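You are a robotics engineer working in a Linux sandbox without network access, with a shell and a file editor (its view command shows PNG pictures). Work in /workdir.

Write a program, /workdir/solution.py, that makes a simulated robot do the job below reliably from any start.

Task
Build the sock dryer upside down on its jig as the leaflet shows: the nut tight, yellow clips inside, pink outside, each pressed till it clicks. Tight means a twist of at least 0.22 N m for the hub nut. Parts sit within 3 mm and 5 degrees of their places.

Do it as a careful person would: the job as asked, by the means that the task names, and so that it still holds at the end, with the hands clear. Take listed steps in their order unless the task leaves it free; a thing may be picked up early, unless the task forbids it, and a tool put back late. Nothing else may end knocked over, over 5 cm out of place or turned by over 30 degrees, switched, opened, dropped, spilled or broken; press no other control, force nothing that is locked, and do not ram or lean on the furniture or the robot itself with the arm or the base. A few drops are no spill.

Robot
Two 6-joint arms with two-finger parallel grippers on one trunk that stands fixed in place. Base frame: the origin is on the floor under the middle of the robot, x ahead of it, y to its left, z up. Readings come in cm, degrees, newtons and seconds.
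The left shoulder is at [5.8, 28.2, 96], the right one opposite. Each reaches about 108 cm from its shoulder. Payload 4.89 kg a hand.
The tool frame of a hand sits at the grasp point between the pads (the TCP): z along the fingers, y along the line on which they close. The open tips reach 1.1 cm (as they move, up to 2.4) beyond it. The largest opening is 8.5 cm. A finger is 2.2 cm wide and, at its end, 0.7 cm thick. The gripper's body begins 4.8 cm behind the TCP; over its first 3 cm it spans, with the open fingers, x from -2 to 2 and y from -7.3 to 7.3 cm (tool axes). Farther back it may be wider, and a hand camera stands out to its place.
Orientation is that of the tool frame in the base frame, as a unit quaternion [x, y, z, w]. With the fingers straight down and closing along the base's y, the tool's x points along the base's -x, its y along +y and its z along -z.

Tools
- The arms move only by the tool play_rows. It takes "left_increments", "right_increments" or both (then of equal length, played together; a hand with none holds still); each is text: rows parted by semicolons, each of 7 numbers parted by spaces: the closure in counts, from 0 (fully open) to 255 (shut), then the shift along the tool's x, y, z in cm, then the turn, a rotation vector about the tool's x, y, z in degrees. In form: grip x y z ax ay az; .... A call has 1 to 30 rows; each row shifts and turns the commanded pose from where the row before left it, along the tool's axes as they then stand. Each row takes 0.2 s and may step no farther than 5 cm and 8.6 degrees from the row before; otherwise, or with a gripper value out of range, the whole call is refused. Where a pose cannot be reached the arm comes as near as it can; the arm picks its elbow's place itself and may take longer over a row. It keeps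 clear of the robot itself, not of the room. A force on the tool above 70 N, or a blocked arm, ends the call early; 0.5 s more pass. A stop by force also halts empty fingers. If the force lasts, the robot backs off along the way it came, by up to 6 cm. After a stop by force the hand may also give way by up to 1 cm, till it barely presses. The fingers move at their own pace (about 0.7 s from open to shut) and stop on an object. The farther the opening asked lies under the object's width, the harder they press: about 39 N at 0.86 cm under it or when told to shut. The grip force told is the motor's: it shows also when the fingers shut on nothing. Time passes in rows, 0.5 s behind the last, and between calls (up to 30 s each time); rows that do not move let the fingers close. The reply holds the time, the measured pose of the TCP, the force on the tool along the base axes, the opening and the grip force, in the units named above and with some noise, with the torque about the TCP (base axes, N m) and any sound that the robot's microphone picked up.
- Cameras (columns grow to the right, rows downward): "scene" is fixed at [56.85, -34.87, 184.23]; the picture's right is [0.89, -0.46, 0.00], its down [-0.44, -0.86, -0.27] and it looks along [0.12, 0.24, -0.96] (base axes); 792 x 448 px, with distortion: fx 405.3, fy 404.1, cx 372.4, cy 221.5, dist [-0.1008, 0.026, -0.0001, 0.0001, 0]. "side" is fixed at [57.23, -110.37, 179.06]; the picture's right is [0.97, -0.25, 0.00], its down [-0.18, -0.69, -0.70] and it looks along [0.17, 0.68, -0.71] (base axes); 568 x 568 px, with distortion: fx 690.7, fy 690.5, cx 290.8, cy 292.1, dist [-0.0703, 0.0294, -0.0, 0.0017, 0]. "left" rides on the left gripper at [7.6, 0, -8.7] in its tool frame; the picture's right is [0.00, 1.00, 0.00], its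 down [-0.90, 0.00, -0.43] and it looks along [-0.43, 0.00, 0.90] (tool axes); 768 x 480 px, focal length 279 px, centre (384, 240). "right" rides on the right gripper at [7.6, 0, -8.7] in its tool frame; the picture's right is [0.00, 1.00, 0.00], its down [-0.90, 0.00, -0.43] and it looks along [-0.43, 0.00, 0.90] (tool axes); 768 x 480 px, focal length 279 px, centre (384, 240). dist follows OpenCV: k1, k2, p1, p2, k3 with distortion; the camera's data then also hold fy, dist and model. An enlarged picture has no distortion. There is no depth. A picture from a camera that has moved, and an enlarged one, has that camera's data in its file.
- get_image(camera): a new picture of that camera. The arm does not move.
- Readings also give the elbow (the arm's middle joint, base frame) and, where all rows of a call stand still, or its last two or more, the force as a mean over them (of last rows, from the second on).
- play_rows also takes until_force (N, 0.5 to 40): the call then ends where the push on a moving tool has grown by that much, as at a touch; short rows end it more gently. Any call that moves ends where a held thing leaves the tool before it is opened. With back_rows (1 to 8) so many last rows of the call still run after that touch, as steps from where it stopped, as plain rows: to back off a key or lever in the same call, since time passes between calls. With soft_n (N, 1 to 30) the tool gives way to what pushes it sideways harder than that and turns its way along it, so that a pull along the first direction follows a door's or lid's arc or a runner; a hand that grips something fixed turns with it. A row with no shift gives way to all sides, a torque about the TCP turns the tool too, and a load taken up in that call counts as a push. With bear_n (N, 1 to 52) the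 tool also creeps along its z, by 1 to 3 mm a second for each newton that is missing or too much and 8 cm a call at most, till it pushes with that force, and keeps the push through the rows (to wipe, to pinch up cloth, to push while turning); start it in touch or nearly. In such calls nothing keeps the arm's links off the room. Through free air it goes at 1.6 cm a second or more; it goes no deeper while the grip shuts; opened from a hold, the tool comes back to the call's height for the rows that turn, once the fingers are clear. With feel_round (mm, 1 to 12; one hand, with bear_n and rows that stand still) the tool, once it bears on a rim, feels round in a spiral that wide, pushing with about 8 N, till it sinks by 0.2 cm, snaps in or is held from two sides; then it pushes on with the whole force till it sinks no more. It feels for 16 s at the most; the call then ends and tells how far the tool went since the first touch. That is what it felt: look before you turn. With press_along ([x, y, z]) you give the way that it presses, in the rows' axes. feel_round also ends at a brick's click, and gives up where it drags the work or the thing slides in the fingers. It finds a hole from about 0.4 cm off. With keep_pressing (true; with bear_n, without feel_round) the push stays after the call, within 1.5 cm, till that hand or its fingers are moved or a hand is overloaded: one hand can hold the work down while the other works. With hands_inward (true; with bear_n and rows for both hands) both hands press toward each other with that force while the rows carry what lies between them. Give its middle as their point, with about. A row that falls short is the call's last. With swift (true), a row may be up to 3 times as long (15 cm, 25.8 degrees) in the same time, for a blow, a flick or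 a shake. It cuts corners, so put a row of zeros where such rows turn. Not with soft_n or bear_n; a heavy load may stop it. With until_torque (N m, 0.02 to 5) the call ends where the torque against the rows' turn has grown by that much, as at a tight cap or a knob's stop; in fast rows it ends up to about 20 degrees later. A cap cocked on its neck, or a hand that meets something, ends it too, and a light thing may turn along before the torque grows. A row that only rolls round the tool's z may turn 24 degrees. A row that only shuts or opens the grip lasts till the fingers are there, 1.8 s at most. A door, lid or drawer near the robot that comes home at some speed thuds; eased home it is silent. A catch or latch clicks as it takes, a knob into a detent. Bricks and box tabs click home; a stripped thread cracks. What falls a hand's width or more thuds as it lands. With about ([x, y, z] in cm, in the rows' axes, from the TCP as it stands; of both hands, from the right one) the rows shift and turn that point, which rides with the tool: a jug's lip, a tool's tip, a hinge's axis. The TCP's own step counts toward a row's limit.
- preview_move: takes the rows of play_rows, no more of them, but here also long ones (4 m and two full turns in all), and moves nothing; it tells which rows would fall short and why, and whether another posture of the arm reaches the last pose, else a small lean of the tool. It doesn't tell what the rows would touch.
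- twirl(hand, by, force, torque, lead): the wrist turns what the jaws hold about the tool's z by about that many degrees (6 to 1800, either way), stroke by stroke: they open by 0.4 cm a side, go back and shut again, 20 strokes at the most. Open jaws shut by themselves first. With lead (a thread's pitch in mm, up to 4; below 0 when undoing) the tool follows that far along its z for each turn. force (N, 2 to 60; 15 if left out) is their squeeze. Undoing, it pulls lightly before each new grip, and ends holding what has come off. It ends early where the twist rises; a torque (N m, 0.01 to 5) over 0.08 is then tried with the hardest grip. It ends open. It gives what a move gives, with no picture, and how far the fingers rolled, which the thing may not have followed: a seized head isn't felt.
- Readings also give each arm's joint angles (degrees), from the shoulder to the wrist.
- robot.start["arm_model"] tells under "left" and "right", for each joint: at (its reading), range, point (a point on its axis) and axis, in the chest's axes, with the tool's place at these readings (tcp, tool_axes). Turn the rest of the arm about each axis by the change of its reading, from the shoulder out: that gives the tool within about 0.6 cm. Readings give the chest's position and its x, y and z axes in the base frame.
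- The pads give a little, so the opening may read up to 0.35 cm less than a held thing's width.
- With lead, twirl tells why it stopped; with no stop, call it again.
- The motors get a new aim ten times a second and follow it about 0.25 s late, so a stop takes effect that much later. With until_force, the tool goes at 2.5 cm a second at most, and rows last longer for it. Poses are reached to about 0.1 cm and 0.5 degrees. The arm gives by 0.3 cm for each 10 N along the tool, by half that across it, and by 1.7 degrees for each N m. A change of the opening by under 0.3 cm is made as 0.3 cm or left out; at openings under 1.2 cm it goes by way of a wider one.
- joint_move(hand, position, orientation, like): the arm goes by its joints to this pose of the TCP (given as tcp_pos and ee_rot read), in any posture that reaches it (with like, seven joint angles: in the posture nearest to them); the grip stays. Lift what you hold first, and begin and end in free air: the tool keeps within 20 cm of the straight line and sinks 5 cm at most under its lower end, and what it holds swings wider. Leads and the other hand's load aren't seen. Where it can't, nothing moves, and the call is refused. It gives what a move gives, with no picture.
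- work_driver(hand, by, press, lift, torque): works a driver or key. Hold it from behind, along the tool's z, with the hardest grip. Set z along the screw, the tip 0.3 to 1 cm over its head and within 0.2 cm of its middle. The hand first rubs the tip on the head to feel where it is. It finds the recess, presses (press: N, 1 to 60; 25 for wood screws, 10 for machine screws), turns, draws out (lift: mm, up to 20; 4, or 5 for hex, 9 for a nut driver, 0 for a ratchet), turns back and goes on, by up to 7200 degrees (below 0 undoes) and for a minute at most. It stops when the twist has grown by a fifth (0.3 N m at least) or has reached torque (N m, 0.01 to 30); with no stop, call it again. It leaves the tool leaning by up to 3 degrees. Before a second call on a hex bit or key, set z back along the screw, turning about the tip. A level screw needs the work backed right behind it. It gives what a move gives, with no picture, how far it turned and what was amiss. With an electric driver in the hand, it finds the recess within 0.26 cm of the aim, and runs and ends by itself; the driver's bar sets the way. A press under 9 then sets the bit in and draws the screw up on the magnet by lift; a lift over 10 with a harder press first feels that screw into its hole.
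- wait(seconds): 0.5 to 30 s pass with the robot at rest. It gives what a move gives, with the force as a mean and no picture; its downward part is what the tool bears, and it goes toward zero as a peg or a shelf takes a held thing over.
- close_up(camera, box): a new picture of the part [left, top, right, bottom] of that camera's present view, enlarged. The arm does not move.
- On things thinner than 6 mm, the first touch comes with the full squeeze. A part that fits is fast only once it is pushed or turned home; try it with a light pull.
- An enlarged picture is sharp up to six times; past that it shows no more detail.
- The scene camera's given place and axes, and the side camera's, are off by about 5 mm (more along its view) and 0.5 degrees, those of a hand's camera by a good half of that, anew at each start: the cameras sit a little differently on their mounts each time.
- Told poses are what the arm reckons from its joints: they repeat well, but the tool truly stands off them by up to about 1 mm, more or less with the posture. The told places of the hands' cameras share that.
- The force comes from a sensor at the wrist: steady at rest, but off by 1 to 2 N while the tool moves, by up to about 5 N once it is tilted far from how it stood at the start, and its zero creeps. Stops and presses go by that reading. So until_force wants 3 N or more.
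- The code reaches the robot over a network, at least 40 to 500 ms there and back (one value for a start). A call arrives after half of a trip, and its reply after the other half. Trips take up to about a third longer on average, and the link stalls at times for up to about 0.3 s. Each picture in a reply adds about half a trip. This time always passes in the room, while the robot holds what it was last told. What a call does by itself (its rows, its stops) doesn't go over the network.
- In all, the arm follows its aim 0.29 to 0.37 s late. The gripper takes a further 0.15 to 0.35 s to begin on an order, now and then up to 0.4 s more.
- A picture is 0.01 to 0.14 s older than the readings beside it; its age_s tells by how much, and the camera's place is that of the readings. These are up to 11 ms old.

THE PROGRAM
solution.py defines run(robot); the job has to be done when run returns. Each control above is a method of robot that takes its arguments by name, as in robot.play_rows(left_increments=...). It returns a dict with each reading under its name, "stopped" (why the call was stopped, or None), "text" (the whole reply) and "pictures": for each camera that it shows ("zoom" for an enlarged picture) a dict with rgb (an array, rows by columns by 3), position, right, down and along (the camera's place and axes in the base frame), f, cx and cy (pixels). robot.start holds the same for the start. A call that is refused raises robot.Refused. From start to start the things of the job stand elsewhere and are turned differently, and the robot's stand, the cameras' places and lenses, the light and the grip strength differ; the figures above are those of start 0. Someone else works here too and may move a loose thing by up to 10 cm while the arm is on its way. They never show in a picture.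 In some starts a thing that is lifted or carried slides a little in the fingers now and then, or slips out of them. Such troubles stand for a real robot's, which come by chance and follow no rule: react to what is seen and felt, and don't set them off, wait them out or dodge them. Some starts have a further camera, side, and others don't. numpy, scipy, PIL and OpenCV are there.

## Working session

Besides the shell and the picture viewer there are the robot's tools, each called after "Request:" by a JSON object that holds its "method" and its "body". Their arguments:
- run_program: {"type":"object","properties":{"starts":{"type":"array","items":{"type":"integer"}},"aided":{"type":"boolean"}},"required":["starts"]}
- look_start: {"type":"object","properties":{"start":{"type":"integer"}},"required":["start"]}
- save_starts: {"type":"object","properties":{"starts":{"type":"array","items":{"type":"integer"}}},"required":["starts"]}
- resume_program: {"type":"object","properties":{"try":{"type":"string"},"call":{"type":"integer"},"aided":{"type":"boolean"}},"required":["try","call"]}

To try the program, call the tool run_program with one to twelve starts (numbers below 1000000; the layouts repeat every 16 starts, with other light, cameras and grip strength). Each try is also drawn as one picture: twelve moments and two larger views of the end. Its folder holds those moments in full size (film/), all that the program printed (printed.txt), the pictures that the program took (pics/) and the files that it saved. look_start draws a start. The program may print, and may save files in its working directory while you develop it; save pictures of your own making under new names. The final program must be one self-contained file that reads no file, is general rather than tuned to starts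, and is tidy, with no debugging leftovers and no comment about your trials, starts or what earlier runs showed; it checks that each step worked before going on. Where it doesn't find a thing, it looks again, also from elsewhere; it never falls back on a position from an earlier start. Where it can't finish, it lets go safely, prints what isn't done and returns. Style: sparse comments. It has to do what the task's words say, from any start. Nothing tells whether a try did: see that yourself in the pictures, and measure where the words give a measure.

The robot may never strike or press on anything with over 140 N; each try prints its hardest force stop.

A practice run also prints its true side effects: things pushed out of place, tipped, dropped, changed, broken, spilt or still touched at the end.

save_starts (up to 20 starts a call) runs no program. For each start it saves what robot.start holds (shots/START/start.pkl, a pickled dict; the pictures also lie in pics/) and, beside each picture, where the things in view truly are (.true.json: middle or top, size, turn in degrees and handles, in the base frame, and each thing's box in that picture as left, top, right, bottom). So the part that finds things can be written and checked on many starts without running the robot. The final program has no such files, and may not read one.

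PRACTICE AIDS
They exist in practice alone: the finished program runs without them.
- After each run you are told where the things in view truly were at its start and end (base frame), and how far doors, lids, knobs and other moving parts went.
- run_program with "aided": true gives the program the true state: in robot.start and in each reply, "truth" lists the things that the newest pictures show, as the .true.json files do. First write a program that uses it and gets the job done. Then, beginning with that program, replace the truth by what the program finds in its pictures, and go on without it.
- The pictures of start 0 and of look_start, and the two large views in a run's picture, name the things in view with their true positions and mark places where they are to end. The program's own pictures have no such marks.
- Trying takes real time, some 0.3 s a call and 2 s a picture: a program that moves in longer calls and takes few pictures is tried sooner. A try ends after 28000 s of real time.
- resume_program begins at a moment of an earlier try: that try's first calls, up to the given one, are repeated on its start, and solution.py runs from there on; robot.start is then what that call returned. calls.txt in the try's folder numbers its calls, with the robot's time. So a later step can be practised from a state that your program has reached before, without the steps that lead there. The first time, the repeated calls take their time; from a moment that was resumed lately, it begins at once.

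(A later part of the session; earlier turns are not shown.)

```bash
cd /workdir; ls runs/050_start81; cat runs/050_start81/printed.txt | head -60; grep -n "" runs/050_start81/log.txt | tail -120 | cut -c1-220
```

```text
calls.txt
film
film.png
log.pkl
log.txt
pics
printed.txt
solution.py
state_122.pkl
state_129.pkl
state_147.pkl
state_173.pkl
state_177.pkl
state_183.pkl
state_189.pkl
state_195.pkl
state_201.pkl
state_207.pkl
state_213.pkl
state_219.pkl
state_22.pkl
state_225.pkl
state_231.pkl
state_237.pkl
state_243.pkl
state_249.pkl
state_255.pkl
state_261.pkl
state_267.pkl
state_273.pkl
state_279.pkl
state_285.pkl
state_41.pkl
state_60.pkl
state_79.pkl
state_95.pkl
Trouble: the arm slipped out.
Trouble: the arm isn't where it was.
Trouble: no smooth way for the hand.
Trouble: no grip for the arm.
Trouble: no grip for the arm.
Trouble: no grip for the arm.
Trouble: no grip for the arm.
Trouble: no grip for the arm.
Trouble: no grip for the arm.
Trouble: no grip for the arm.
Trouble: no grip for the arm.
Trouble: no grip for the arm.
Trouble: no grip for the arm.
Trouble: no grip for the arm.
Trouble: no grip for the arm.
Trouble: no grip for the arm.
Trouble: no grip for the arm.
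Trouble: no grip for the arm.
Trouble: no grip for the arm.
Trouble: no grip for the arm.
Trouble: no grip for the arm.
Trouble: no grip for the arm.
Trouble: no grip for the arm.
Not done: the arms; the hub nut; tightening the nut; lining up the arms; the yellow clips; the pink clips; the last check.
404:   #232 play_ l t 502.2 [39.9, 37.94, 103.72] F [0.3, -0.3, 0.4] M [0.06, 0.05, 0.01] w 2.41 0.1  
405:   #233 get_image scene
406:  listed arm [110.036  44.254  74.7  ] 91.252 1.899
407:   #234 play_ l t 509.1 [105.51, 44.15, 89.41] F [0.9, -0.3, 1.7] M [0.03, 0.22, 0.05] w 2.41 0.0  
408:   #235 close_up left
409:locate arm [(array([110.105,  37.588]), 91, [0.94, 1.0, 1.0, 0.72]), (array([109.802,  50.588]), -89, [0.95, 1.0, 0.1, 0.12])]
410:collars 1 [0.18 0.08 0.13 0.14]
411:plan arm inf left False
412:TROUBLE no grip for the arm
413:   #236 wait r t 511.0 [40.12, -37.76, 104.19] F [0.3, -0.2, -0.6] M [0.03, 0.07, -0.01] w 2.44 0.0 {'seconds': 0.5} 
414:   #237 wait r t 512.2 [40.12, -37.76, 104.19] F [0.3, -0.1, -0.5] M [0.02, 0.06, -0.01] w 2.44 0.1 {'seconds': 0.5} 
415:checkpoint 237
416:   #238 play_ l t 517.7 [40.02, 38.06, 104.08] F [0.0, -0.3, -0.1] M [0.05, 0.02, 0.01] w 2.41 0.1  
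417:   #239 get_image scene
418:  listed arm [110.033  44.256  74.7  ] 91.265 1.902
419:   #240 play_ l t 524.6 [105.4, 44.06, 89.03] F [0.7, 0.0, 1.8] M [0.01, 0.21, 0.04] w 2.41 0.0  
420:   #241 close_up left
421:locate arm [(array([110.093,  37.598]), 91, [0.93, 1.0, 1.0, 0.75]), (array([109.811,  50.599]), -89, [0.92, 1.0, 0.05, 0.17])]
422:collars 1 [0.17 0.08 0.12 0.13]
423:plan arm inf left False
424:TROUBLE no grip for the arm
425:   #242 wait r t 526.6 [40.12, -37.77, 104.19] F [0.4, -0.4, -0.6] M [0.07, 0.07, 0.0] w 2.44 0.1 {'seconds': 0.5} 
426:   #243 wait r t 527.8 [40.12, -37.77, 104.19] F [0.5, -0.6, -0.8] M [0.1, 0.07, -0.02] w 2.44 0.0 {'seconds': 0.5} 
427:checkpoint 243
428:   #244 play_ l t 533.3 [40.01, 37.91, 104.06] F [0.3, -0.1, 0.4] M [0.02, 0.06, 0.01] w 2.41 0.1  
429:   #245 get_image scene
430:  listed arm [110.039  44.237  74.7  ] 91.388 1.903
431:   #246 play_ l t 540.3 [105.59, 44.24, 89.46] F [0.8, -0.2, 1.8] M [0.04, 0.23, 0.06] w 2.41 0.0  
432:   #247 close_up left
433:locate arm [(array([110.092,  37.613]), 91, [0.92, 1.0, 1.0, 0.78]), (array([109.805,  50.615]), -89, [0.93, 1.0, 0.15, 0.12])]
434:collars 1 [0.21 0.08 0.13 0.14]
435:plan arm inf left False
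436:TROUBLE no grip for the arm
437:   #248 wait r t 542.3 [40.12, -37.76, 104.19] F [0.6, 0.4, -0.7] M [-0.04, 0.08, -0.02] w 2.44 0.1 {'seconds': 0.5} 
438:   #249 wait r t 543.5 [40.12, -37.76, 104.19] F [0.5, 0.0, -0.8] M [0.0, 0.08, -0.02] w 2.44 0.1 {'seconds': 0.5} 
439:checkpoint 249
440:   #250 play_ l t 549.0 [39.96, 37.87, 103.82] F [0.6, 0.3, 0.4] M [-0.05, 0.11, 0.0] w 2.41 0.1  
441:   #251 get_image scene
442:  listed arm [110.037  44.26   74.7  ] 91.375 1.9
443:   #252 play_ l t 555.9 [105.39, 44.17, 89.26] F [1.2, -0.1, 1.9] M [0.04, 0.29, 0.05] w 2.41 0.0  
444:   #253 close_up left
445:locate arm [(array([110.11 ,  37.592]), 91, [0.92, 1.0, 1.0, 0.75]), (array([109.819,  50.592]), -89, [0.92, 1.0, 0.15, 0.07])]
446:collars 1 [0.17 0.07 0.14 0.19]
447:plan arm inf left False
448:TROUBLE no grip for the arm
449:   #254 wait r t 557.9 [40.12, -37.76, 104.19] F [0.4, -0.2, -0.9] M [0.04, 0.06, -0.01] w 2.44 0.1 {'seconds': 0.5} 
450:   #255 wait r t 559.1 [40.12, -37.76, 104.19] F [0.3, -0.4, -0.5] M [0.06, 0.05, -0.02] w 2.44 0.1 {'seconds': 0.5} 
451:checkpoint 255
452:   #256 play_ l t 564.6 [40.08, 37.54, 104.06] F [0.7, -0.2, 0.5] M [0.06, 0.12, 0.0] w 2.41 0.0  
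453:   #257 get_image scene
454:  listed arm [110.036  44.258  74.7  ] 91.286 1.901
455:   #258 play_ l t 571.6 [105.56, 44.07, 89.35] F [0.9, -0.1, 1.7] M [0.04, 0.23, 0.05] w 2.41 0.0  
456:   #259 close_up left
457:locate arm [(array([110.107,  37.597]), 91, [0.93, 1.0, 1.0, 0.72]), (array([109.823,  50.597]), -89, [0.93, 1.0, 0.05, 0.12])]
458:collars 1 [0.19 0.12 0.11 0.19]
459:plan arm inf left False
460:TROUBLE no grip for the arm
461:   #260 wait r t 573.5 [40.12, -37.77, 104.19] F [0.4, -0.1, -0.4] M [0.02, 0.07, -0.02] w 2.44 0.0 {'seconds': 0.5} 
462:   #261 wait r t 574.6 [40.12, -37.76, 104.19] F [0.7, 0.1, -0.7] M [0.0, 0.1, -0.02] w 2.44 0.0 {'seconds': 0.5} 
463:checkpoint 261
464:   #262 play_ l t 580.1 [39.88, 38.33, 104.0] F [0.4, 0.3, 0.5] M [-0.02, 0.07, 0.01] w 2.41 0.0  
465:   #263 get_image scene
466:  listed arm [110.036  44.25   74.7  ] 91.342 1.895
467:   #264 play_ l t 587.1 [105.49, 44.24, 89.27] F [1.2, -0.1, 1.9] M [0.05, 0.28, 0.04] w 2.41 0.1  
468:   #265 close_up left
469:locate arm [(array([110.134,  37.596]), 91, [0.94, 1.0, 1.0, 0.75]), (array([109.845,  50.598]), -89, [0.94, 1.0, 0.1, 0.2])]
470:collars 1 [0.17 0.11 0.12 0.17]
471:plan arm inf left False
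472:TROUBLE no grip for the arm
473:   #266 wait r t 589.3 [40.12, -37.76, 104.19] F [0.3, -0.6, -0.8] M [0.07, 0.06, -0.01] w 2.44 0.1 {'seconds': 0.5} 
474:   #267 wait r t 590.4 [40.12, -37.76, 104.19] F [0.5, -0.2, -0.8] M [0.03, 0.08, -0.02] w 2.44 0.0 {'seconds': 0.5} 
475:checkpoint 267
476:   #268 play_ l t 595.9 [39.88, 37.94, 103.65] F [0.0, 0.3, 0.3] M [-0.04, 0.01, 0.01] w 2.41 0.1  
477:   #269 get_image scene
478:  listed arm [110.037  44.256  74.7  ] 91.262 1.9
479:   #270 play_ l t 602.9 [105.42, 44.34, 89.21] F [0.9, 0.0, 1.9] M [0.03, 0.23, 0.03] w 2.41 0.2  
480:   #271 close_up left
481:locate arm [(array([110.127,  37.586]), 91, [0.94, 1.0, 1.0, 0.78]), (array([109.839,  50.587]), -89, [0.94, 1.0, 0.1, 0.12])]
482:collars 1 [0.15 0.07 0.13 0.2 ]
483:plan arm inf left False
484:TROUBLE no grip for the arm
485:   #272 wait r t 604.9 [40.12, -37.76, 104.19] F [0.1, -0.2, -0.9] M [0.05, 0.02, -0.01] w 2.44 0.0 {'seconds': 0.5} 
486:   #273 wait r t 606.1 [40.12, -37.76, 104.19] F [0.0, 0.0, -0.9] M [0.01, 0.01, -0.02] w 2.44 0.0 {'seconds': 0.5} 
487:checkpoint 273
488:   #274 play_ l t 611.6 [40.03, 38.06, 103.92] F [0.3, -0.1, 0.1] M [0.02, 0.06, 0.01] w 2.41 0.0  
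489:   #275 get_image scene
490:  listed arm [110.033  44.253  74.7  ] 91.336 1.901
491:   #276 play_ l t 618.8 [105.45, 44.1, 89.11] F [0.8, -0.1, 1.4] M [0.03, 0.2, 0.04] w 2.41 0.0  
492:   #277 close_up left
493:locate arm [(array([110.115,  37.621]), 91, [0.92, 1.0, 1.0, 0.75]), (array([109.833,  50.621]), -89, [0.92, 1.0, 0.05, 0.1])]
494:collars 1 [0.16 0.09 0.13 0.15]
495:plan arm inf left False
496:TROUBLE no grip for the arm
497:   #278 wait r t 620.7 [40.12, -37.76, 104.19] F [0.9, -0.3, -0.7] M [0.06, 0.14, -0.01] w 2.44 0.1 {'seconds': 0.5} 
498:   #279 wait r t 621.9 [40.12, -37.77, 104.19] F [1.1, -0.2, -0.8] M [0.04, 0.16, -0.01] w 2.44 0.1 {'seconds': 0.5} 
499:checkpoint 279
500:   #280 play_ l t 627.4 [40.0, 37.64, 103.83] F [0.0, 0.3, -0.2] M [-0.02, 0.02, 0.0] w 2.41 0.1  
501:   #281 get_image scene
502:  listed arm [110.037  44.259  74.7  ] 91.299 1.9
503:   #282 play_ l t 634.3 [105.41, 44.34, 89.15] F [0.5, 0.5, 1.7] M [-0.03, 0.18, 0.0] w 2.41 0.0  
504:   #283 close_up left
505:locate arm [(array([110.1  ,  37.599]), 91, [0.93, 1.0, 1.0, 0.78]), (array([109.824,  50.601]), -89, [0.93, 1.0, 0.1, 0.12])]
506:collars 1 [0.17 0.08 0.15 0.15]
507:plan arm inf left False
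508:TROUBLE no grip for the arm
509:   #284 wait r t 636.2 [40.12, -37.76, 104.19] F [0.1, -0.3, -0.1] M [0.06, 0.04, 0.0] w 2.44 0.0 {'seconds': 0.5} 
510:   #285 wait r t 637.4 [40.12, -37.77, 104.19] F [0.3, -0.3, -0.2] M [0.06, 0.07, -0.01] w 2.44 0.1 {'seconds': 0.5} 
511:checkpoint 285
512:   #286 play_ l t 642.9 [39.95, 38.07, 103.74] F [-0.1, 0.2, 0.1] M [0.0, 0.02, 0.01] w 2.41 0.0  
513:   #287 get_image scene
514:  listed arm [110.038  44.25   74.7  ] 91.322 1.901
515:   #288 play_ l t 649.9 [105.51, 44.18, 89.48] F [0.9, -0.2, 1.8] M [0.05, 0.25, 0.06] w 2.41 0.1  
516:   #289 close_up left
517:locate arm [(array([110.111,  37.602]), 91, [0.85, 1.0, 1.0, 0.8]), (array([109.826,  50.604]), -89, [0.87, 1.0, 0.05, 0.15])]
518:collars 1 [0.19 0.11 0.13 0.18]
519:plan arm inf left False
520:TROUBLE no grip for the arm
521:   #290 wait r t 651.8 [40.12, -37.76, 104.19] F [0.9, -0.5, -0.6] M [0.08, 0.14, -0.01] w 2.44 0.0 {'seconds': 0.5} 
522:   #291 play_ l t 657.3 [39.91, 37.96, 104.0] F [0.3, -0.1, 0.0] M [0.03, 0.04, 0.0] w 2.41 0.0  
523:   #292 wait r t 658.4 [40.12, -37.76, 104.19] F [1.3, 0.1, 0.0] M [-0.01, 0.2, -0.02] w 2.44 0.0 {'seconds': 0.5} 
```

```bash
cd /workdir; grep -n "" runs/050_start81/log.txt | sed -n '215,345p' | cut -c1-200
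```

```text
215:checkpoint 129
216:   #130 play_ l t 245.7 [40.0, 38.14, 103.98] F [0.6, 0.3, 0.1] M [-0.03, 0.1, -0.01] w 2.38 0.0  
217:   #131 get_image scene
218:  listed arm [110.038  44.253  74.7  ] 91.354 1.89
219:   #132 play_ l t 252.3 [101.35, 34.02, 89.7] F [0.7, 0.0, 1.3] M [0.03, 0.16, 0.0] w 2.38 0.0  
220:   #133 close_up left
221:locate arm [(array([95.417, 33.85 ]), 0, [0.99, 0.8, 0.15, 0.05]), (array([108.419,  33.912]), -180, [0.97, 0.8, 1.0, 0.57])]
222:collars 1 [0.33 0.04 0.23 0.11]
223:plan arm 14.689 left (array([10.014,  0.55 ,  3.175]), array([ 0.985, -0.054, -0.165]), array([-0.174, -0.304, -0.937]), array([85.261,  2.112, 75.601]), 30)
224:   #134 play_ l t 255.3 [98.46, 33.31, 80.15] F [-0.2, -1.2, 0.6] M [0.12, -0.01, 0.05] w 2.38 0.0  
225:   #135 close_up left
226:measure arm [ 0.039  0.006 -0.015 -0.003  0.033 -0.008] 0.802 192 
227:   #136 play_ l t 256.7 [98.44, 33.32, 79.75] F [0.0, -1.2, 0.8] M [0.09, 0.01, 0.07] w 2.38 0.1  
228:   #137 play_ l t 258.6 [98.43, 33.32, 77.15] F [-0.2, -1.2, 0.4] M [0.12, -0.01, 0.05] w 2.38 0.0 {'until_force': 5} 
229:   #138 close_up left
230:measure arm [ 0.083  0.002  0.012 -0.003  0.007 -0.015] 0.764 203 
231:   #139 play_ l t 260.5 [98.44, 33.32, 77.17] F [0.0, -1.2, 0.8] M [0.14, 0.0, 0.06] w 1.49 41.7  
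232:   #140 play_ l t 261.8 [98.43, 33.33, 78.61] F [-0.2, -0.9, -0.5] M [0.11, -0.02, 0.03] w 1.49 41.5  
233:   #141 close_up left
234:held arm [ 0.028  0.024 -0.006 -0.116  0.481 -1.075] 0.465 101 
235:slid 0.752 113 [ 0.618  0.054 -0.498] [-0.214 -0.763 -1.194] 
236:SLID
237:TROUBLE no smooth way for the hand
238:   #142 wait r t 282.9 [40.12, -37.76, 104.19] F [0.6, -1.3, -0.8] M [0.2, 0.08, -0.02] w 2.44 0.0 {'seconds': 0.5} 
239:   #143 play_ l t 287.9 [90.35, 45.67, 81.74] F [-0.3, -0.9, 0.4] M [0.09, -0.04, 0.02] w 1.49 41.3  
240:   #144 play_ l t 290.9 [90.4, 45.72, 77.34] F [-0.3, -1.3, 0.3] M [0.16, -0.04, -0.01] w 1.49 41.4 {'until_force': 4} ["stopped in row 2 (left hand): the force on the tool changed by as much as w
241:   #145 play_ l t 292.5 [90.39, 45.73, 77.36] F [-0.3, -1.1, 0.3] M [0.13, -0.02, 0.0] w 2.41 0.1  
242:   #146 play_ l t 294.0 [90.41, 45.74, 81.37] F [-0.6, -0.9, -0.8] M [0.11, -0.07, -0.01] w 2.44 0.1  
243:   #147 wait r t 295.1 [40.12, -37.76, 104.19] F [0.4, -0.7, -0.8] M [0.12, 0.05, -0.02] w 2.44 0.0 {'seconds': 0.5} 
244:checkpoint 147
245:   #148 play_ l t 299.1 [93.62, 50.16, 89.03] F [-0.4, -1.0, 0.3] M [0.12, -0.05, 0.02] w 2.41 0.2  
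246:   #149 get_image left
247:spots arm [90.272 49.904 74.   ] [array([90.455, 49.369, 75.5  ])]
248:   #150 play_ l t 303.6 [90.92, 48.52, 90.44] F [0.4, -0.1, 0.0] M [0.01, 0.08, 0.0] w 2.41 0.0  
249:   #151 close_up left
250:   #152 play_ l t 307.8 [89.42, 49.23, 90.47] F [0.2, -0.6, 0.0] M [0.09, 0.05, 0.01] w 2.41 0.0  
251:   #153 close_up left
252:   #154 play_ l t 311.9 [90.74, 50.33, 90.41] F [-0.4, -0.6, 0.1] M [0.09, -0.03, 0.0] w 2.41 0.1  
253:   #155 close_up left
254:inspect arm [90.455 49.369 75.5  ] (array([[-0.011, -0.996, -0.085, 90.59 ],
255:       [-1.   ,  0.011,  0.002, 55.692],
256:       [-0.001,  0.085, -0.996, 75.326]]), 0.5987577639751552, 805, '')
257:collars -1 [0.2  0.1  0.11 0.2  0.09 0.28 0.09 0.38 0.05 0.45 0.68]
258:settled [0. 0. 0.] 
259:   #156 play_ l t 322.1 [39.95, 37.83, 104.02] F [0.5, -0.4, 0.1] M [0.08, 0.07, 0.0] w 2.41 0.1  
260:   #157 get_image scene
261:plan arm 6.764 left (array([9.386, 0.   , 2.713]), array([-0.985,  0.   , -0.174]), array([ 0.174,  0.   , -0.985]), array([85.261,  2.112, 75.601]), 30)
262:   #158 play_ l t 329.1 [90.63, 46.39, 79.92] F [0.0, 0.2, 0.7] M [0.01, 0.01, -0.01] w 2.41 0.0  
263:   #159 close_up left
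264:measure arm [ 0.024  0.01  -0.009  0.007 -0.    -0.02 ] 0.846 156 
265:   #160 play_ l t 330.4 [90.66, 46.17, 79.32] F [0.2, 0.5, 0.9] M [-0.02, 0.04, 0.01] w 2.41 0.0  
266:   #161 play_ l t 332.3 [90.64, 46.38, 76.88] F [0.0, 0.1, 0.7] M [0.03, -0.01, 0.0] w 2.41 0.0 {'until_force': 5} 
267:   #162 play_ l t 334.0 [90.65, 46.38, 76.88] F [0.2, 0.3, 0.6] M [0.0, 0.0, 0.0] w 1.45 41.9  
268:   #163 play_ l t 335.2 [90.65, 46.38, 78.32] F [0.1, 0.4, -0.2] M [-0.05, 0.02, -0.02] w 1.45 41.6  
269:   #164 close_up left
270:held arm [ 0.153 -0.002 -0.041  0.565  0.077  0.408] 0.882 153 
271:   #165 play_ l t 340.9 [93.07, 6.61, 81.05] F [0.0, -0.3, 0.9] M [0.04, 0.01, 0.05] w 1.45 41.7  
272:   #166 get_image left
273:   #167 close_up left
274:held arm [-0.01   0.003 -0.033  0.857 -0.078  0.092] 0.895 229 
275:jig [-0.006  0.019  0.008 -0.007 -0.011 -0.046] [1.0, 0.47, 0.6, 0.28]
276:   #168 play_ l t 342.7 [93.2, 6.69, 80.09] F [0.1, -0.5, 0.7] M [0.05, 0.03, 0.02] w 1.45 41.8  
277:   #169 play_ l t 343.9 [93.16, 6.81, 79.79] F [0.6, -0.3, 0.7] M [0.05, 0.09, 0.02] w 1.45 42.1  
278:off [-0.022  0.065  1.316]
279:   #170 play_ l t 346.9 [93.24, 6.74, 78.51] F [0.3, -0.1, 1.1] M [0.0, 0.01, 0.04] w 1.45 41.8 {'until_force': 6} ["stopped in row 9 (left hand): the force on the tool changed by as much as was a
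280:off [ 0.078 -0.018  0.002]
281:   #171 play_ l t 348.5 [93.21, 6.77, 78.46] F [0.1, -0.6, 0.5] M [0.07, 0.03, 0.05] w 2.41 0.1  
282:   #172 play_ l t 350.0 [93.2, 6.79, 81.5] F [0.3, -0.8, -0.5] M [0.12, 0.03, 0.03] w 2.41 0.1  
283:   #173 close_up left
284:measure arm [ 0.017  0.01   0.008 -0.001  0.002 -0.35 ] 0.994 156 
285:seated [0.019 0.04  0.008] [ 0.     0.002 -0.35 ]
286:checkpoint 173
287:   #174 play_ l t 353.9 [105.39, 44.18, 89.36] F [0.9, -0.9, 1.2] M [0.12, 0.18, 0.08] w 2.41 0.1  
288:   #175 close_up left
289:locate arm [(array([110.091,  37.593]), 91, [0.89, 1.0, 1.0, 0.78]), (array([109.819,  50.593]), -89, [0.9, 1.0, 0.05, 0.07])]
290:collars 1 [0.17 0.07 0.13 0.22]
291:plan arm inf left False
292:TROUBLE no grip for the arm
293:   #176 wait r t 355.9 [40.11, -37.78, 104.19] F [1.1, -0.3, -0.4] M [0.06, 0.15, -0.01] w 2.44 0.1 {'seconds': 0.5} 
294:   #177 wait r t 357.1 [40.11, -37.78, 104.19] F [0.8, -0.4, -0.4] M [0.05, 0.11, -0.01] w 2.44 0.1 {'seconds': 0.5} 
295:checkpoint 177
296:   #178 play_ l t 362.6 [39.94, 38.23, 104.1] F [0.2, -0.4, 0.4] M [0.04, 0.04, 0.0] w 2.41 0.1  
297:   #179 get_image scene
298:  listed arm [110.035  44.243  74.7  ] 91.341 1.901
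299:   #180 play_ l t 369.4 [105.42, 44.16, 89.16] F [1.0, -0.2, 1.7] M [0.05, 0.24, 0.05] w 2.41 0.1  
300:   #181 close_up left
301:locate arm [(array([110.109,  37.596]), 91, [0.94, 1.0, 1.0, 0.72]), (array([109.819,  50.596]), -89, [0.94, 1.0, 0.1, 0.15])]
302:collars 1 [0.2  0.13 0.13 0.19]
303:plan arm inf left False
304:TROUBLE no grip for the arm
305:   #182 wait r t 371.4 [40.12, -37.76, 104.19] F [0.5, -1.1, -0.2] M [0.15, 0.08, 0.01] w 2.44 0.1 {'seconds': 0.5} 
306:   #183 wait r t 372.5 [40.12, -37.76, 104.19] F [0.8, -0.8, 0.0] M [0.11, 0.1, 0.0] w 2.44 0.0 {'seconds': 0.5} 
307:checkpoint 183
308:   #184 play_ l t 378.1 [40.01, 38.0, 103.98] F [0.5, -0.1, 0.1] M [0.01, 0.08, 0.01] w 2.41 0.1  
309:   #185 get_image scene
310:  listed arm [110.027  44.232  74.7  ] 91.356 1.903
311:   #186 play_ l t 384.9 [105.44, 44.1, 89.09] F [0.7, -0.3, 1.6] M [0.05, 0.21, 0.06] w 2.41 0.0  
312:   #187 close_up left
313:locate arm [(array([110.096,  37.579]), 91, [0.94, 1.0, 1.0, 0.8]), (array([109.823,  50.58 ]), -89, [0.94, 1.0, 0.15, 0.1])]
314:collars 1 [0.2  0.08 0.13 0.15]
315:plan arm inf left False
316:TROUBLE no grip for the arm
317:   #188 wait r t 386.9 [40.12, -37.76, 104.19] F [0.9, -0.4, -0.5] M [0.06, 0.14, -0.01] w 2.44 0.1 {'seconds': 0.5} 
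318:   #189 wait r t 388.1 [40.12, -37.76, 104.19] F [0.9, -0.3, -0.8] M [0.04, 0.13, -0.01] w 2.44 0.1 {'seconds': 0.5} 
319:checkpoint 189
320:   #190 play_ l t 393.6 [40.02, 37.9, 104.08] F [0.3, -0.2, 0.4] M [0.04, 0.05, 0.02] w 2.41 0.1  
321:   #191 get_image scene
322:  listed arm [110.032  44.25   74.7  ] 91.315 1.902
323:   #192 play_ l t 400.5 [105.44, 43.93, 89.27] F [0.8, -0.2, 1.8] M [0.06, 0.22, 0.05] w 2.41 0.0  
324:   #193 close_up left
325:locate arm [(array([110.09 ,  37.589]), 91, [0.94, 1.0, 1.0, 0.78]), (array([109.796,  50.589]), -89, [0.94, 1.0, 0.1, 0.12])]
326:collars 1 [0.16 0.08 0.12 0.11]
327:plan arm inf left False
328:TROUBLE no grip for the arm
329:   #194 wait r t 402.4 [40.12, -37.76, 104.19] F [0.6, -0.6, -0.5] M [0.09, 0.09, -0.01] w 2.44 0.0 {'seconds': 0.5} 
330:   #195 wait r t 403.6 [40.12, -37.76, 104.19] F [0.7, -0.7, -0.2] M [0.1, 0.11, -0.01] w 2.44 0.0 {'seconds': 0.5} 
331:checkpoint 195
332:   #196 play_ l t 409.1 [39.99, 38.08, 103.85] F [0.6, -0.7, -0.2] M [0.09, 0.09, 0.02] w 2.41 0.1  
333:   #197 get_image scene
334:  listed arm [110.035  44.257  74.7  ] 91.332 1.899
335:   #198 play_ l t 415.9 [105.49, 44.01, 89.2] F [1.3, -0.5, 1.3] M [0.08, 0.24, 0.08] w 2.41 0.0  
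336:   #199 close_up left
337:locate arm [(array([110.116,  37.592]), 91, [0.94, 1.0, 1.0, 0.78]), (array([109.843,  50.593]), -89, [0.92, 1.0, 0.1, 0.12])]
338:collars 1 [0.16 0.11 0.12 0.16]
339:plan arm inf left False
340:TROUBLE no grip for the arm
341:   #200 wait r t 417.9 [40.12, -37.77, 104.19] F [0.3, -1.1, -0.4] M [0.16, 0.06, -0.01] w 2.44 0.1 {'seconds': 0.5} 
342:   #201 wait r t 419.0 [40.12, -37.77, 104.19] F [0.4, -1.2, -0.3] M [0.18, 0.06, -0.02] w 2.44 0.0 {'seconds': 0.5} 
343:checkpoint 201
344:   #202 play_ l t 424.6 [39.98, 38.1, 104.18] F [0.4, -0.5, 0.2] M [0.06, 0.07, 0.02] w 2.41 0.1  
345:   #203 get_image scene
```

```bash
cd /workdir; cat src/c_hand.py src/e_world.py
```

```text
# ---------------------------------------------------------------- the robot

SHOULDER_X, SHOULDER_Y, SHOULDER_Z = 6.0, 42.0, 96.0
ARM_LENGTH, WRIST_SIDE, WRIST_AHEAD, HAND_LENGTH = 81.7, 13.4, 10.0, 24.22
ROLL_LIMIT = 168.0
FINGER_HALF, TIP_THICKNESS = 1.1, 0.7
SHUT, WIDE = 0.0, 8.5
STIFFNESS = np.array([50.0, 50.0, 18.0])  # N for each cm that the tool is held back from its aim


class Trouble(Exception):
    """A step didn't work as it should."""


def finger_reach(opening):
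    return np.sqrt(32.6 - (opening / 2 - 0.6) ** 2) - 3.3


def hand_balls(opening):
    """The hand as balls (x, y, z, radius) in the tool frame."""
    inner, tip = opening / 2, finger_reach(opening)
    balls = [(0, 0, z, 4.0) for z in (-8.8, -12, -15, -18, -21)]
    balls += [(8.4, 0, -9.8, 2.2), (5.2, 0, -11, 1.6), (-4, 0, -10, 2.2)]
    for sign in (1, -1):
        balls += [(x, sign * (inner + 0.35), tip - 0.35, 0.35) for x in (-0.75, 0, 0.75)]
        balls += [(x, sign * (inner + 0.65), tip - back, 0.65) for x in (-0.5, 0.5) for back in (1.2, 2.2, 3.2)]
        balls += [(x, sign * (inner + 1.2), tip - 4.7, 1.3) for x in (-0.7, 0.7)]
        balls += [(0, sign * (inner / 2 + 2.8), -4.6, 2.0), (0, sign * 5.2, -7, 2.1)]
    return np.array(balls, float)


def finger_corners(opening):
    """Corners of the convex pieces of the fingers and the palm, in the tool frame."""
    inner, tip = opening / 2, finger_reach(opening)
    yield [(x, y, z) for x in (-2.2, 2.2) for y in (-7.3, 7.3) for z in (-4.7, -7)]
    for sign in (1, -1):
        yield [(x, sign * (inner + y), tip - back) for x in (-1.2, 1.2)
               for y, back in ((-0.05, -0.1), (0.8, -0.1), (1.4, 0.6), (1.4, 4), (-0.05, 4))]
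        yield [(x, sign * y, z) for x in (-2, 2)
               for y, z in ((inner, tip - 4), (inner + 2.5, tip - 4), (7.3, -6), (1, -6))]


def posture(side, T):
    """The reach left over, the last joint's angle and the wrist's points for a tool pose."""
    sign = 1 if side == "left" else -1
    shoulder = np.array([SHOULDER_X, sign * SHOULDER_Y, SHOULDER_Z])
    wrist = T[:3, 3] - HAND_LENGTH * T[:3, 2] - shoulder
    azimuth = np.arctan2(wrist[1], wrist[0]) + sign * np.arcsin(WRIST_SIDE / max(np.hypot(*wrist[:2]), 20))
    across = np.array([-np.sin(azimuth), np.cos(azimuth), 0.0])
    z = T[:3, 2]
    ahead = np.array([-z[2] * across[1], z[2] * across[0], z[0] * across[1] - z[1] * across[0]])
    ahead /= np.linalg.norm(ahead)
    inner = wrist - WRIST_AHEAD * ahead
    outer = inner + sign * WRIST_SIDE * across
    roll = np.degrees(np.arctan2(T[:3, 1] @ ahead, -T[:3, 0] @ ahead))
    return ARM_LENGTH - np.linalg.norm(outer), roll, np.array([wrist, inner, outer]) + shoulder


def reaches(side, T, spare=0.7):
    left_over, roll, _ = posture(side, T)
    return left_over > spare and abs(roll) < ROLL_LIMIT


def within_reach(side, T, spare=0.3):
    """The pose, drawn toward the shoulder as far as is needed."""
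    for _ in range(6):
        left_over, _, points = posture(side, T)
        if left_over >= spare:
            break
        inward = np.array([SHOULDER_X, SHOULDER_Y if side == "left" else -SHOULDER_Y, points[2, 2]]) - points[2]
        T = shifted(T, (spare - left_over + 0.05) * inward / np.linalg.norm(inward))
    return T


def line(side, start, goal, step):
    """Poses along a straight line; the last joint turns the way that its range allows."""
    swing = np.cross(start[:3, 2], goal[:3, 2])
    swing *= np.degrees(np.arccos(np.clip(start[:3, 2] @ goal[:3, 2], -1, 1))) / max(np.linalg.norm(swing), 1e-9)
    roll_from, roll_to = posture(side, start)[1], posture(side, goal)[1]

    def between(share):
        T = within_reach(side, pose(start[:3, 3] + share * (goal[:3, 3] - start[:3, 3]),
                                    rot(share * swing) @ start[:3, :3]), 0.1)
        missing = roll_from + share * (roll_to - roll_from) - posture(side, T)[1]
        return T @ pose(turn=(0, 0, missing))

    count = max(1, int(np.ceil(distance(start, goal) / step)), int(abs(roll_to - roll_from) / 30))
    while True:
        poses = [between((k + 1) / count) for k in range(count - 1)] + [goal]
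        pairs = list(zip([start] + poses, poses))
        turns = [np.linalg.norm(turn_between(a, b)) for a, b in pairs]
        if max(turns) < 8.3 and max(distance(a, b) for a, b in pairs) < 4.9:
            return poses
        if count > 500:
            raise Trouble("no smooth way for the hand")
        count = max(count + 1, int(sum(turns) / 8.3))


class Hand:
    def __init__(self, robot, side):
        self.robot, self.side = robot, side
        self.sign = 1 if side == "left" else -1
        self.rest = tool((40, 38 * self.sign, 104))
        self.opening = WIDE
        self.part = self.held = self.jig = None
        self.correction = np.eye(4)
        self.heard, self.free_force = "", np.zeros(3)
        self.read(robot.start)
        view = View(robot.start["pictures"][side])
        self.focal, self.centre = view.focal[0], view.centre + 0.5
        self.mounts = [inv(self.pose) @ view.told]

    def read(self, reply):
        self.pose = pose(reply[self.side + "_tcp_pos"],
                         Rotation.from_quat(reply[self.side + "_ee_rot"]).as_matrix())
        self.force = np.array(reply[self.side + "_wrist_force"], float)
        self.torque = np.array(reply[self.side + "_ft_torque"], float)
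        self.width = reply[self.side + "_gripper_width"]
        self.stopped, self.text = reply.get("stopped"), reply["text"]
        self.heard += " ".join(line for line in self.text.splitlines() if line.startswith("heard"))

    def wait(self):
        self.read(self.robot.wait(seconds=0.5))

    def play(self, poses, **options):
        """Goes through the poses, one row each. Returns False if the move was stopped."""
        counts = int(round(np.clip(255 * (1 - self.opening / 8.53), 0, 255)))
        rows, last = [], self.pose
        for T in poses:
            step = np.concatenate([apply(inv(last), T[:3, 3]), turn_between(last, T)])
            rows.append(" ".join([str(counts)] + [f"{value:.4f}" for value in step]))
            last = T
        for first in range(0, len(rows), 30):
            self.read(self.robot.play_rows(**{self.side + "_increments": ";".join(rows[first:first + 30])}, **options))
            if self.stopped:
                return False
        return True

    def move(self, *goals, step=4.0, settle=0, **options):
        poses, last = [], self.pose
        for goal in goals:
            poses += [last] * bool(poses) + line(self.side, last, goal, step)
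            last = goal
        return self.play(poses + [last] * settle, **options)

    def rise(self, height, **options):
        return self.move(within_reach(self.side, raised(self.pose, height), 0.1), **options)

    def contact(self):
        """A frame where the pads hold a part, with y along their closing and x level."""
        closing = self.pose[:3, 1]
        level = np.cross(closing, UP) / np.linalg.norm(np.cross(closing, UP))
        return pose(apply(self.pose, (0, 0, finger_reach(self.width) - 0.6)),
                    np.column_stack([level, closing, np.cross(level, closing)]))

    def downward(self):
        return (-self.pose[2, :3]).round(3).tolist()

    def is_at_rest(self):
        return distance(self.pose, self.rest) < 1

    def is_empty(self):
        return self.width < 0.5

    def push(self):
        """The force on the tool, less what it read in free air."""
        return self.force - self.free_force

    def ease(self):
        """Takes the push off."""
        self.play([shifted(self.pose, 0.9 * self.push() / STIFFNESS)] * 2)

    def set_opening(self, opening):
        self.opening = opening
        self.play([self.pose] * 2)

    def look(self, at=None, size=None):
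        """A picture from the hand's camera; with `at`, enlarged to about `size` cm around that point."""
        if size is None:
            picture = self.robot.get_image(camera=self.side)["pictures"][self.side]
        else:
            local = apply(inv(self.pose @ self.mount() @ self.correction), at)
            half = np.clip(0.5 * size * self.focal / local[2] * np.array([1.6, 1.0]), (64, 40), self.centre)
            middle = np.clip(self.centre + self.focal * local[:2] / local[2], half, 2 * self.centre - half)
            box = [int(v) for v in np.concatenate([middle - half, middle + half])]
            picture = self.robot.close_up(camera=self.side, box=box)["pictures"]["zoom"]
        view = View(picture, self.correction)
        self.mounts.append(inv(self.pose) @ view.told)
        self.pose = view.told @ inv(self.mount())
        for corners in finger_corners(self.width):
            view.hide(apply(self.pose, corners))
        return view

    def mount(self):
        turn = Rotation.from_matrix([T[:3, :3] for T in self.mounts]).mean().as_matrix()
        return pose(np.median([T[:3, 3] for T in self.mounts], 0), turn)


# ---------------------------------------------------------------- what lies where, and plans

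class World:
    def __init__(self):
        self.jig = self.leaflet = None
        self.blocks, self.parts = [], []

    def of_kind(self, kind):
        return [part for part in self.parts if part.kind == kind]

    def loose(self, kind):
        return [part for part in self.parts if part.kind == kind and part.spoke is None]

    def built(self, kind):
        return {part.spoke: part for part in self.parts if part.kind == kind and part.spoke is not None}

    def room(self, without=None):
        """The table counts as a little lower than it is, as fingertips must come close to it."""
        boxes = [slab(self.jig, (60, 120), -0.85),
                 slab(self.jig, (0, 0), HUB_TOP, HUB_RADIUS), slab(self.jig, (0, 0), STUD_TOP, STUD_RADIUS),
                 slab(self.jig @ flat(6.7, 0, 0), (0.4, 1.2), 1.9), slab(self.jig @ flat(6, 0, 0), (2.5, HOOK_WIRE), 1.5)]
        boxes += [slab(self.jig @ flat(HOOK_MIDDLE, 0, 0, yaw) @ flat(HOOK_RADIUS, 0, 0), (HOOK_WIRE, 0.8), 1.5)
                  for yaw in range(-160, 100, 32)]
        for spoke in SPOKES[:3]:
            boxes += [slab(self.jig @ flat(0, 0, 0, spoke - 30), (PLATE_HALF, PLATE_HALF / np.sqrt(3)), PLATE_TOP),
                      slab(self.jig @ flat(0, 0, 0, spoke), (16.2, 0.68), RIB_TOP)]
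        boxes += [slab(block, BLOCK_HALF, BLOCK_TOP) for block in self.blocks]
        if self.leaflet is not None:
            boxes += [box(self.leaflet @ pose(turn=(0, LEAFLET_LEAN, 0)), (4, 0, LEAFLET_LENGTH / 2),
                          (4, LEAFLET_HALF, LEAFLET_LENGTH / 2 + 0.5), 0.6)]
        return Room(boxes + [piece for part in self.parts if part is not without for piece in part.boxes()])

    def seats(self, kind, jig, spoke):
        """The poses in which a part is in its place."""
        if kind == "arm":
            return [jig @ flat(0, 0, 0, spoke) @ flat(PIN_CIRCLE, 0, RIB_TOP)]
        if kind == "nut":
            return [jig @ flat(0, 0, RIB_TOP + ARM_TOP, yaw) for yaw in range(0, 360, 30)]
        arm = jig @ inv(self.jig) @ self.built("arm")[spoke].pose
        return [arm @ flat(SOCKET_AT[kind], 0, COLLAR_TOP - PEG_LENGTH, yaw) for yaw in (0, 180)]

    def meetings(self, part, sign):
        """Poses in which a hand can hold out an arm so that the other hand gets it a quarter turn nearer to upright."""
        places = [self.jig @ pose((-8, 0, 7), (-45 * sign, 0, 0)) @ flat(0, 0, -0.7, yaw) @ part.resting() for yaw in (0, 180)]
        return [place for place in places if place[:3, 2] @ (0, -sign, 1) > -0.7]

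    def holes(self):
        return [block @ flat(x, y, BLOCK_TOP - PEG_LENGTH) for block in self.blocks for x, y in BLOCK_HOLES]

    def free_holes(self, part):
        """Holes and sockets in which a clip can stand for a new grip."""
        places = [hole @ flat(0, 0, 0, yaw) for hole in self.holes() for yaw in range(0, 360, 45 if part.fallen else 180)]
        if not part.fallen:
            places += [seat for spoke in self.built("arm") for seat in self.seats(part.kind, self.jig, spoke)]
        room = self.room(without=part)
        return [place for place in places if room.gap(placed(place, part.balls()[1:]) + (0, 0, 0.8, 0)) > 0.5]

    def free_table(self, part, resting):
        """Places on the table where a part can be put down with room round it."""
        room, found = self.room(without=part), []
        for x in np.arange(-14, 8, 3.5):
            for y in np.arange(-49, 50, 3.5):
                for yaw in range(0, 360, 90):
                    place = self.jig @ flat(x, y, 0, yaw) @ resting
                    balls = placed(place, part.balls())
                    if apply(inv(self.jig), balls[:, :3])[:, 0].min() > -18 and room.gap(balls + (0, 0, 2.1, 2.0)) > 0.4:
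                        found.append(place)
        return found


def awkwardness(room, side, T, kind):
    """The cost of gripping or letting go at a tool pose; endless where that can't be done."""
    if T[2, 2] > -0.45 or not reaches(side, T) or not reaches(side, raised(T, HOVER[kind]), 0.3):
        return np.inf
    if apply(T, fingertips(kind))[:, 2].min() < TABLE + 0.05:
        return np.inf
    gap = room.clearance(side, T, hand_balls(OPENING[kind]))
    return np.inf if gap < 0.15 else 6 * max(0.0, 0.7 - gap) + max(0.0, 1.5 - gap) / 2


def goal_costs(room, side, kind, grip, goals):
    """What each of the goals (pairs of a pose and a spoke, or None for a stand) costs with a grip."""
    for place, spoke in goals:
        yield awkwardness(room, side, place @ grip, kind) if spoke is None or firm(kind, grip) else np.inf


def best_goal(room, side, part, grip, goals):
    costs = [cost + distance(place @ grip, part.pose @ grip) / 15
             for cost, (place, _) in zip(goal_costs(room, side, part.kind, grip, goals), goals)]
    return (min(costs), goals[int(np.argmin(costs))]) if goals else (np.inf, None)


def best_grip(room, side, part, goals, limit=np.inf):
    """The cost, the grip and the goal for moving a part in one go."""
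    best = (limit, None, None)
    for cost, grip in GRIPS[part.kind]:
        if cost >= best[0] or cost >= 5 and part.kind in SOCKET_AT and not part.fallen:
            break
        cost += awkwardness(room, side, part.pose @ grip, part.kind)
        if cost < best[0] and (not part.fallen or room.nothing_between(part.pose @ grip, OPENING[part.kind])):
            more, goal = best_goal(room, side, part, grip, goals)
            if cost + more < best[0]:
                best = (cost + more, grip, goal)
    return best


def stepping_stones(room, part, places, goals):
    """Those of the places from which a hand can take a part on to one of its goals, which are given by side."""
    usable = [(side, grip) for side in goals for cost, grip in GRIPS[part.kind] if (cost <= 3 or part.kind in SOCKET_AT)
              and any(more < 4.5 for more in goal_costs(room, side, part.kind, grip, goals[side]))]
    found = []
    for place in sorted(places, key=lambda place: distance(place, part.pose)):
        if len(found) < 40 and any(awkwardness(room, side, place @ grip, part.kind) < 4.5 for side, grip in usable):
            found.append((place, None))
    return found
```

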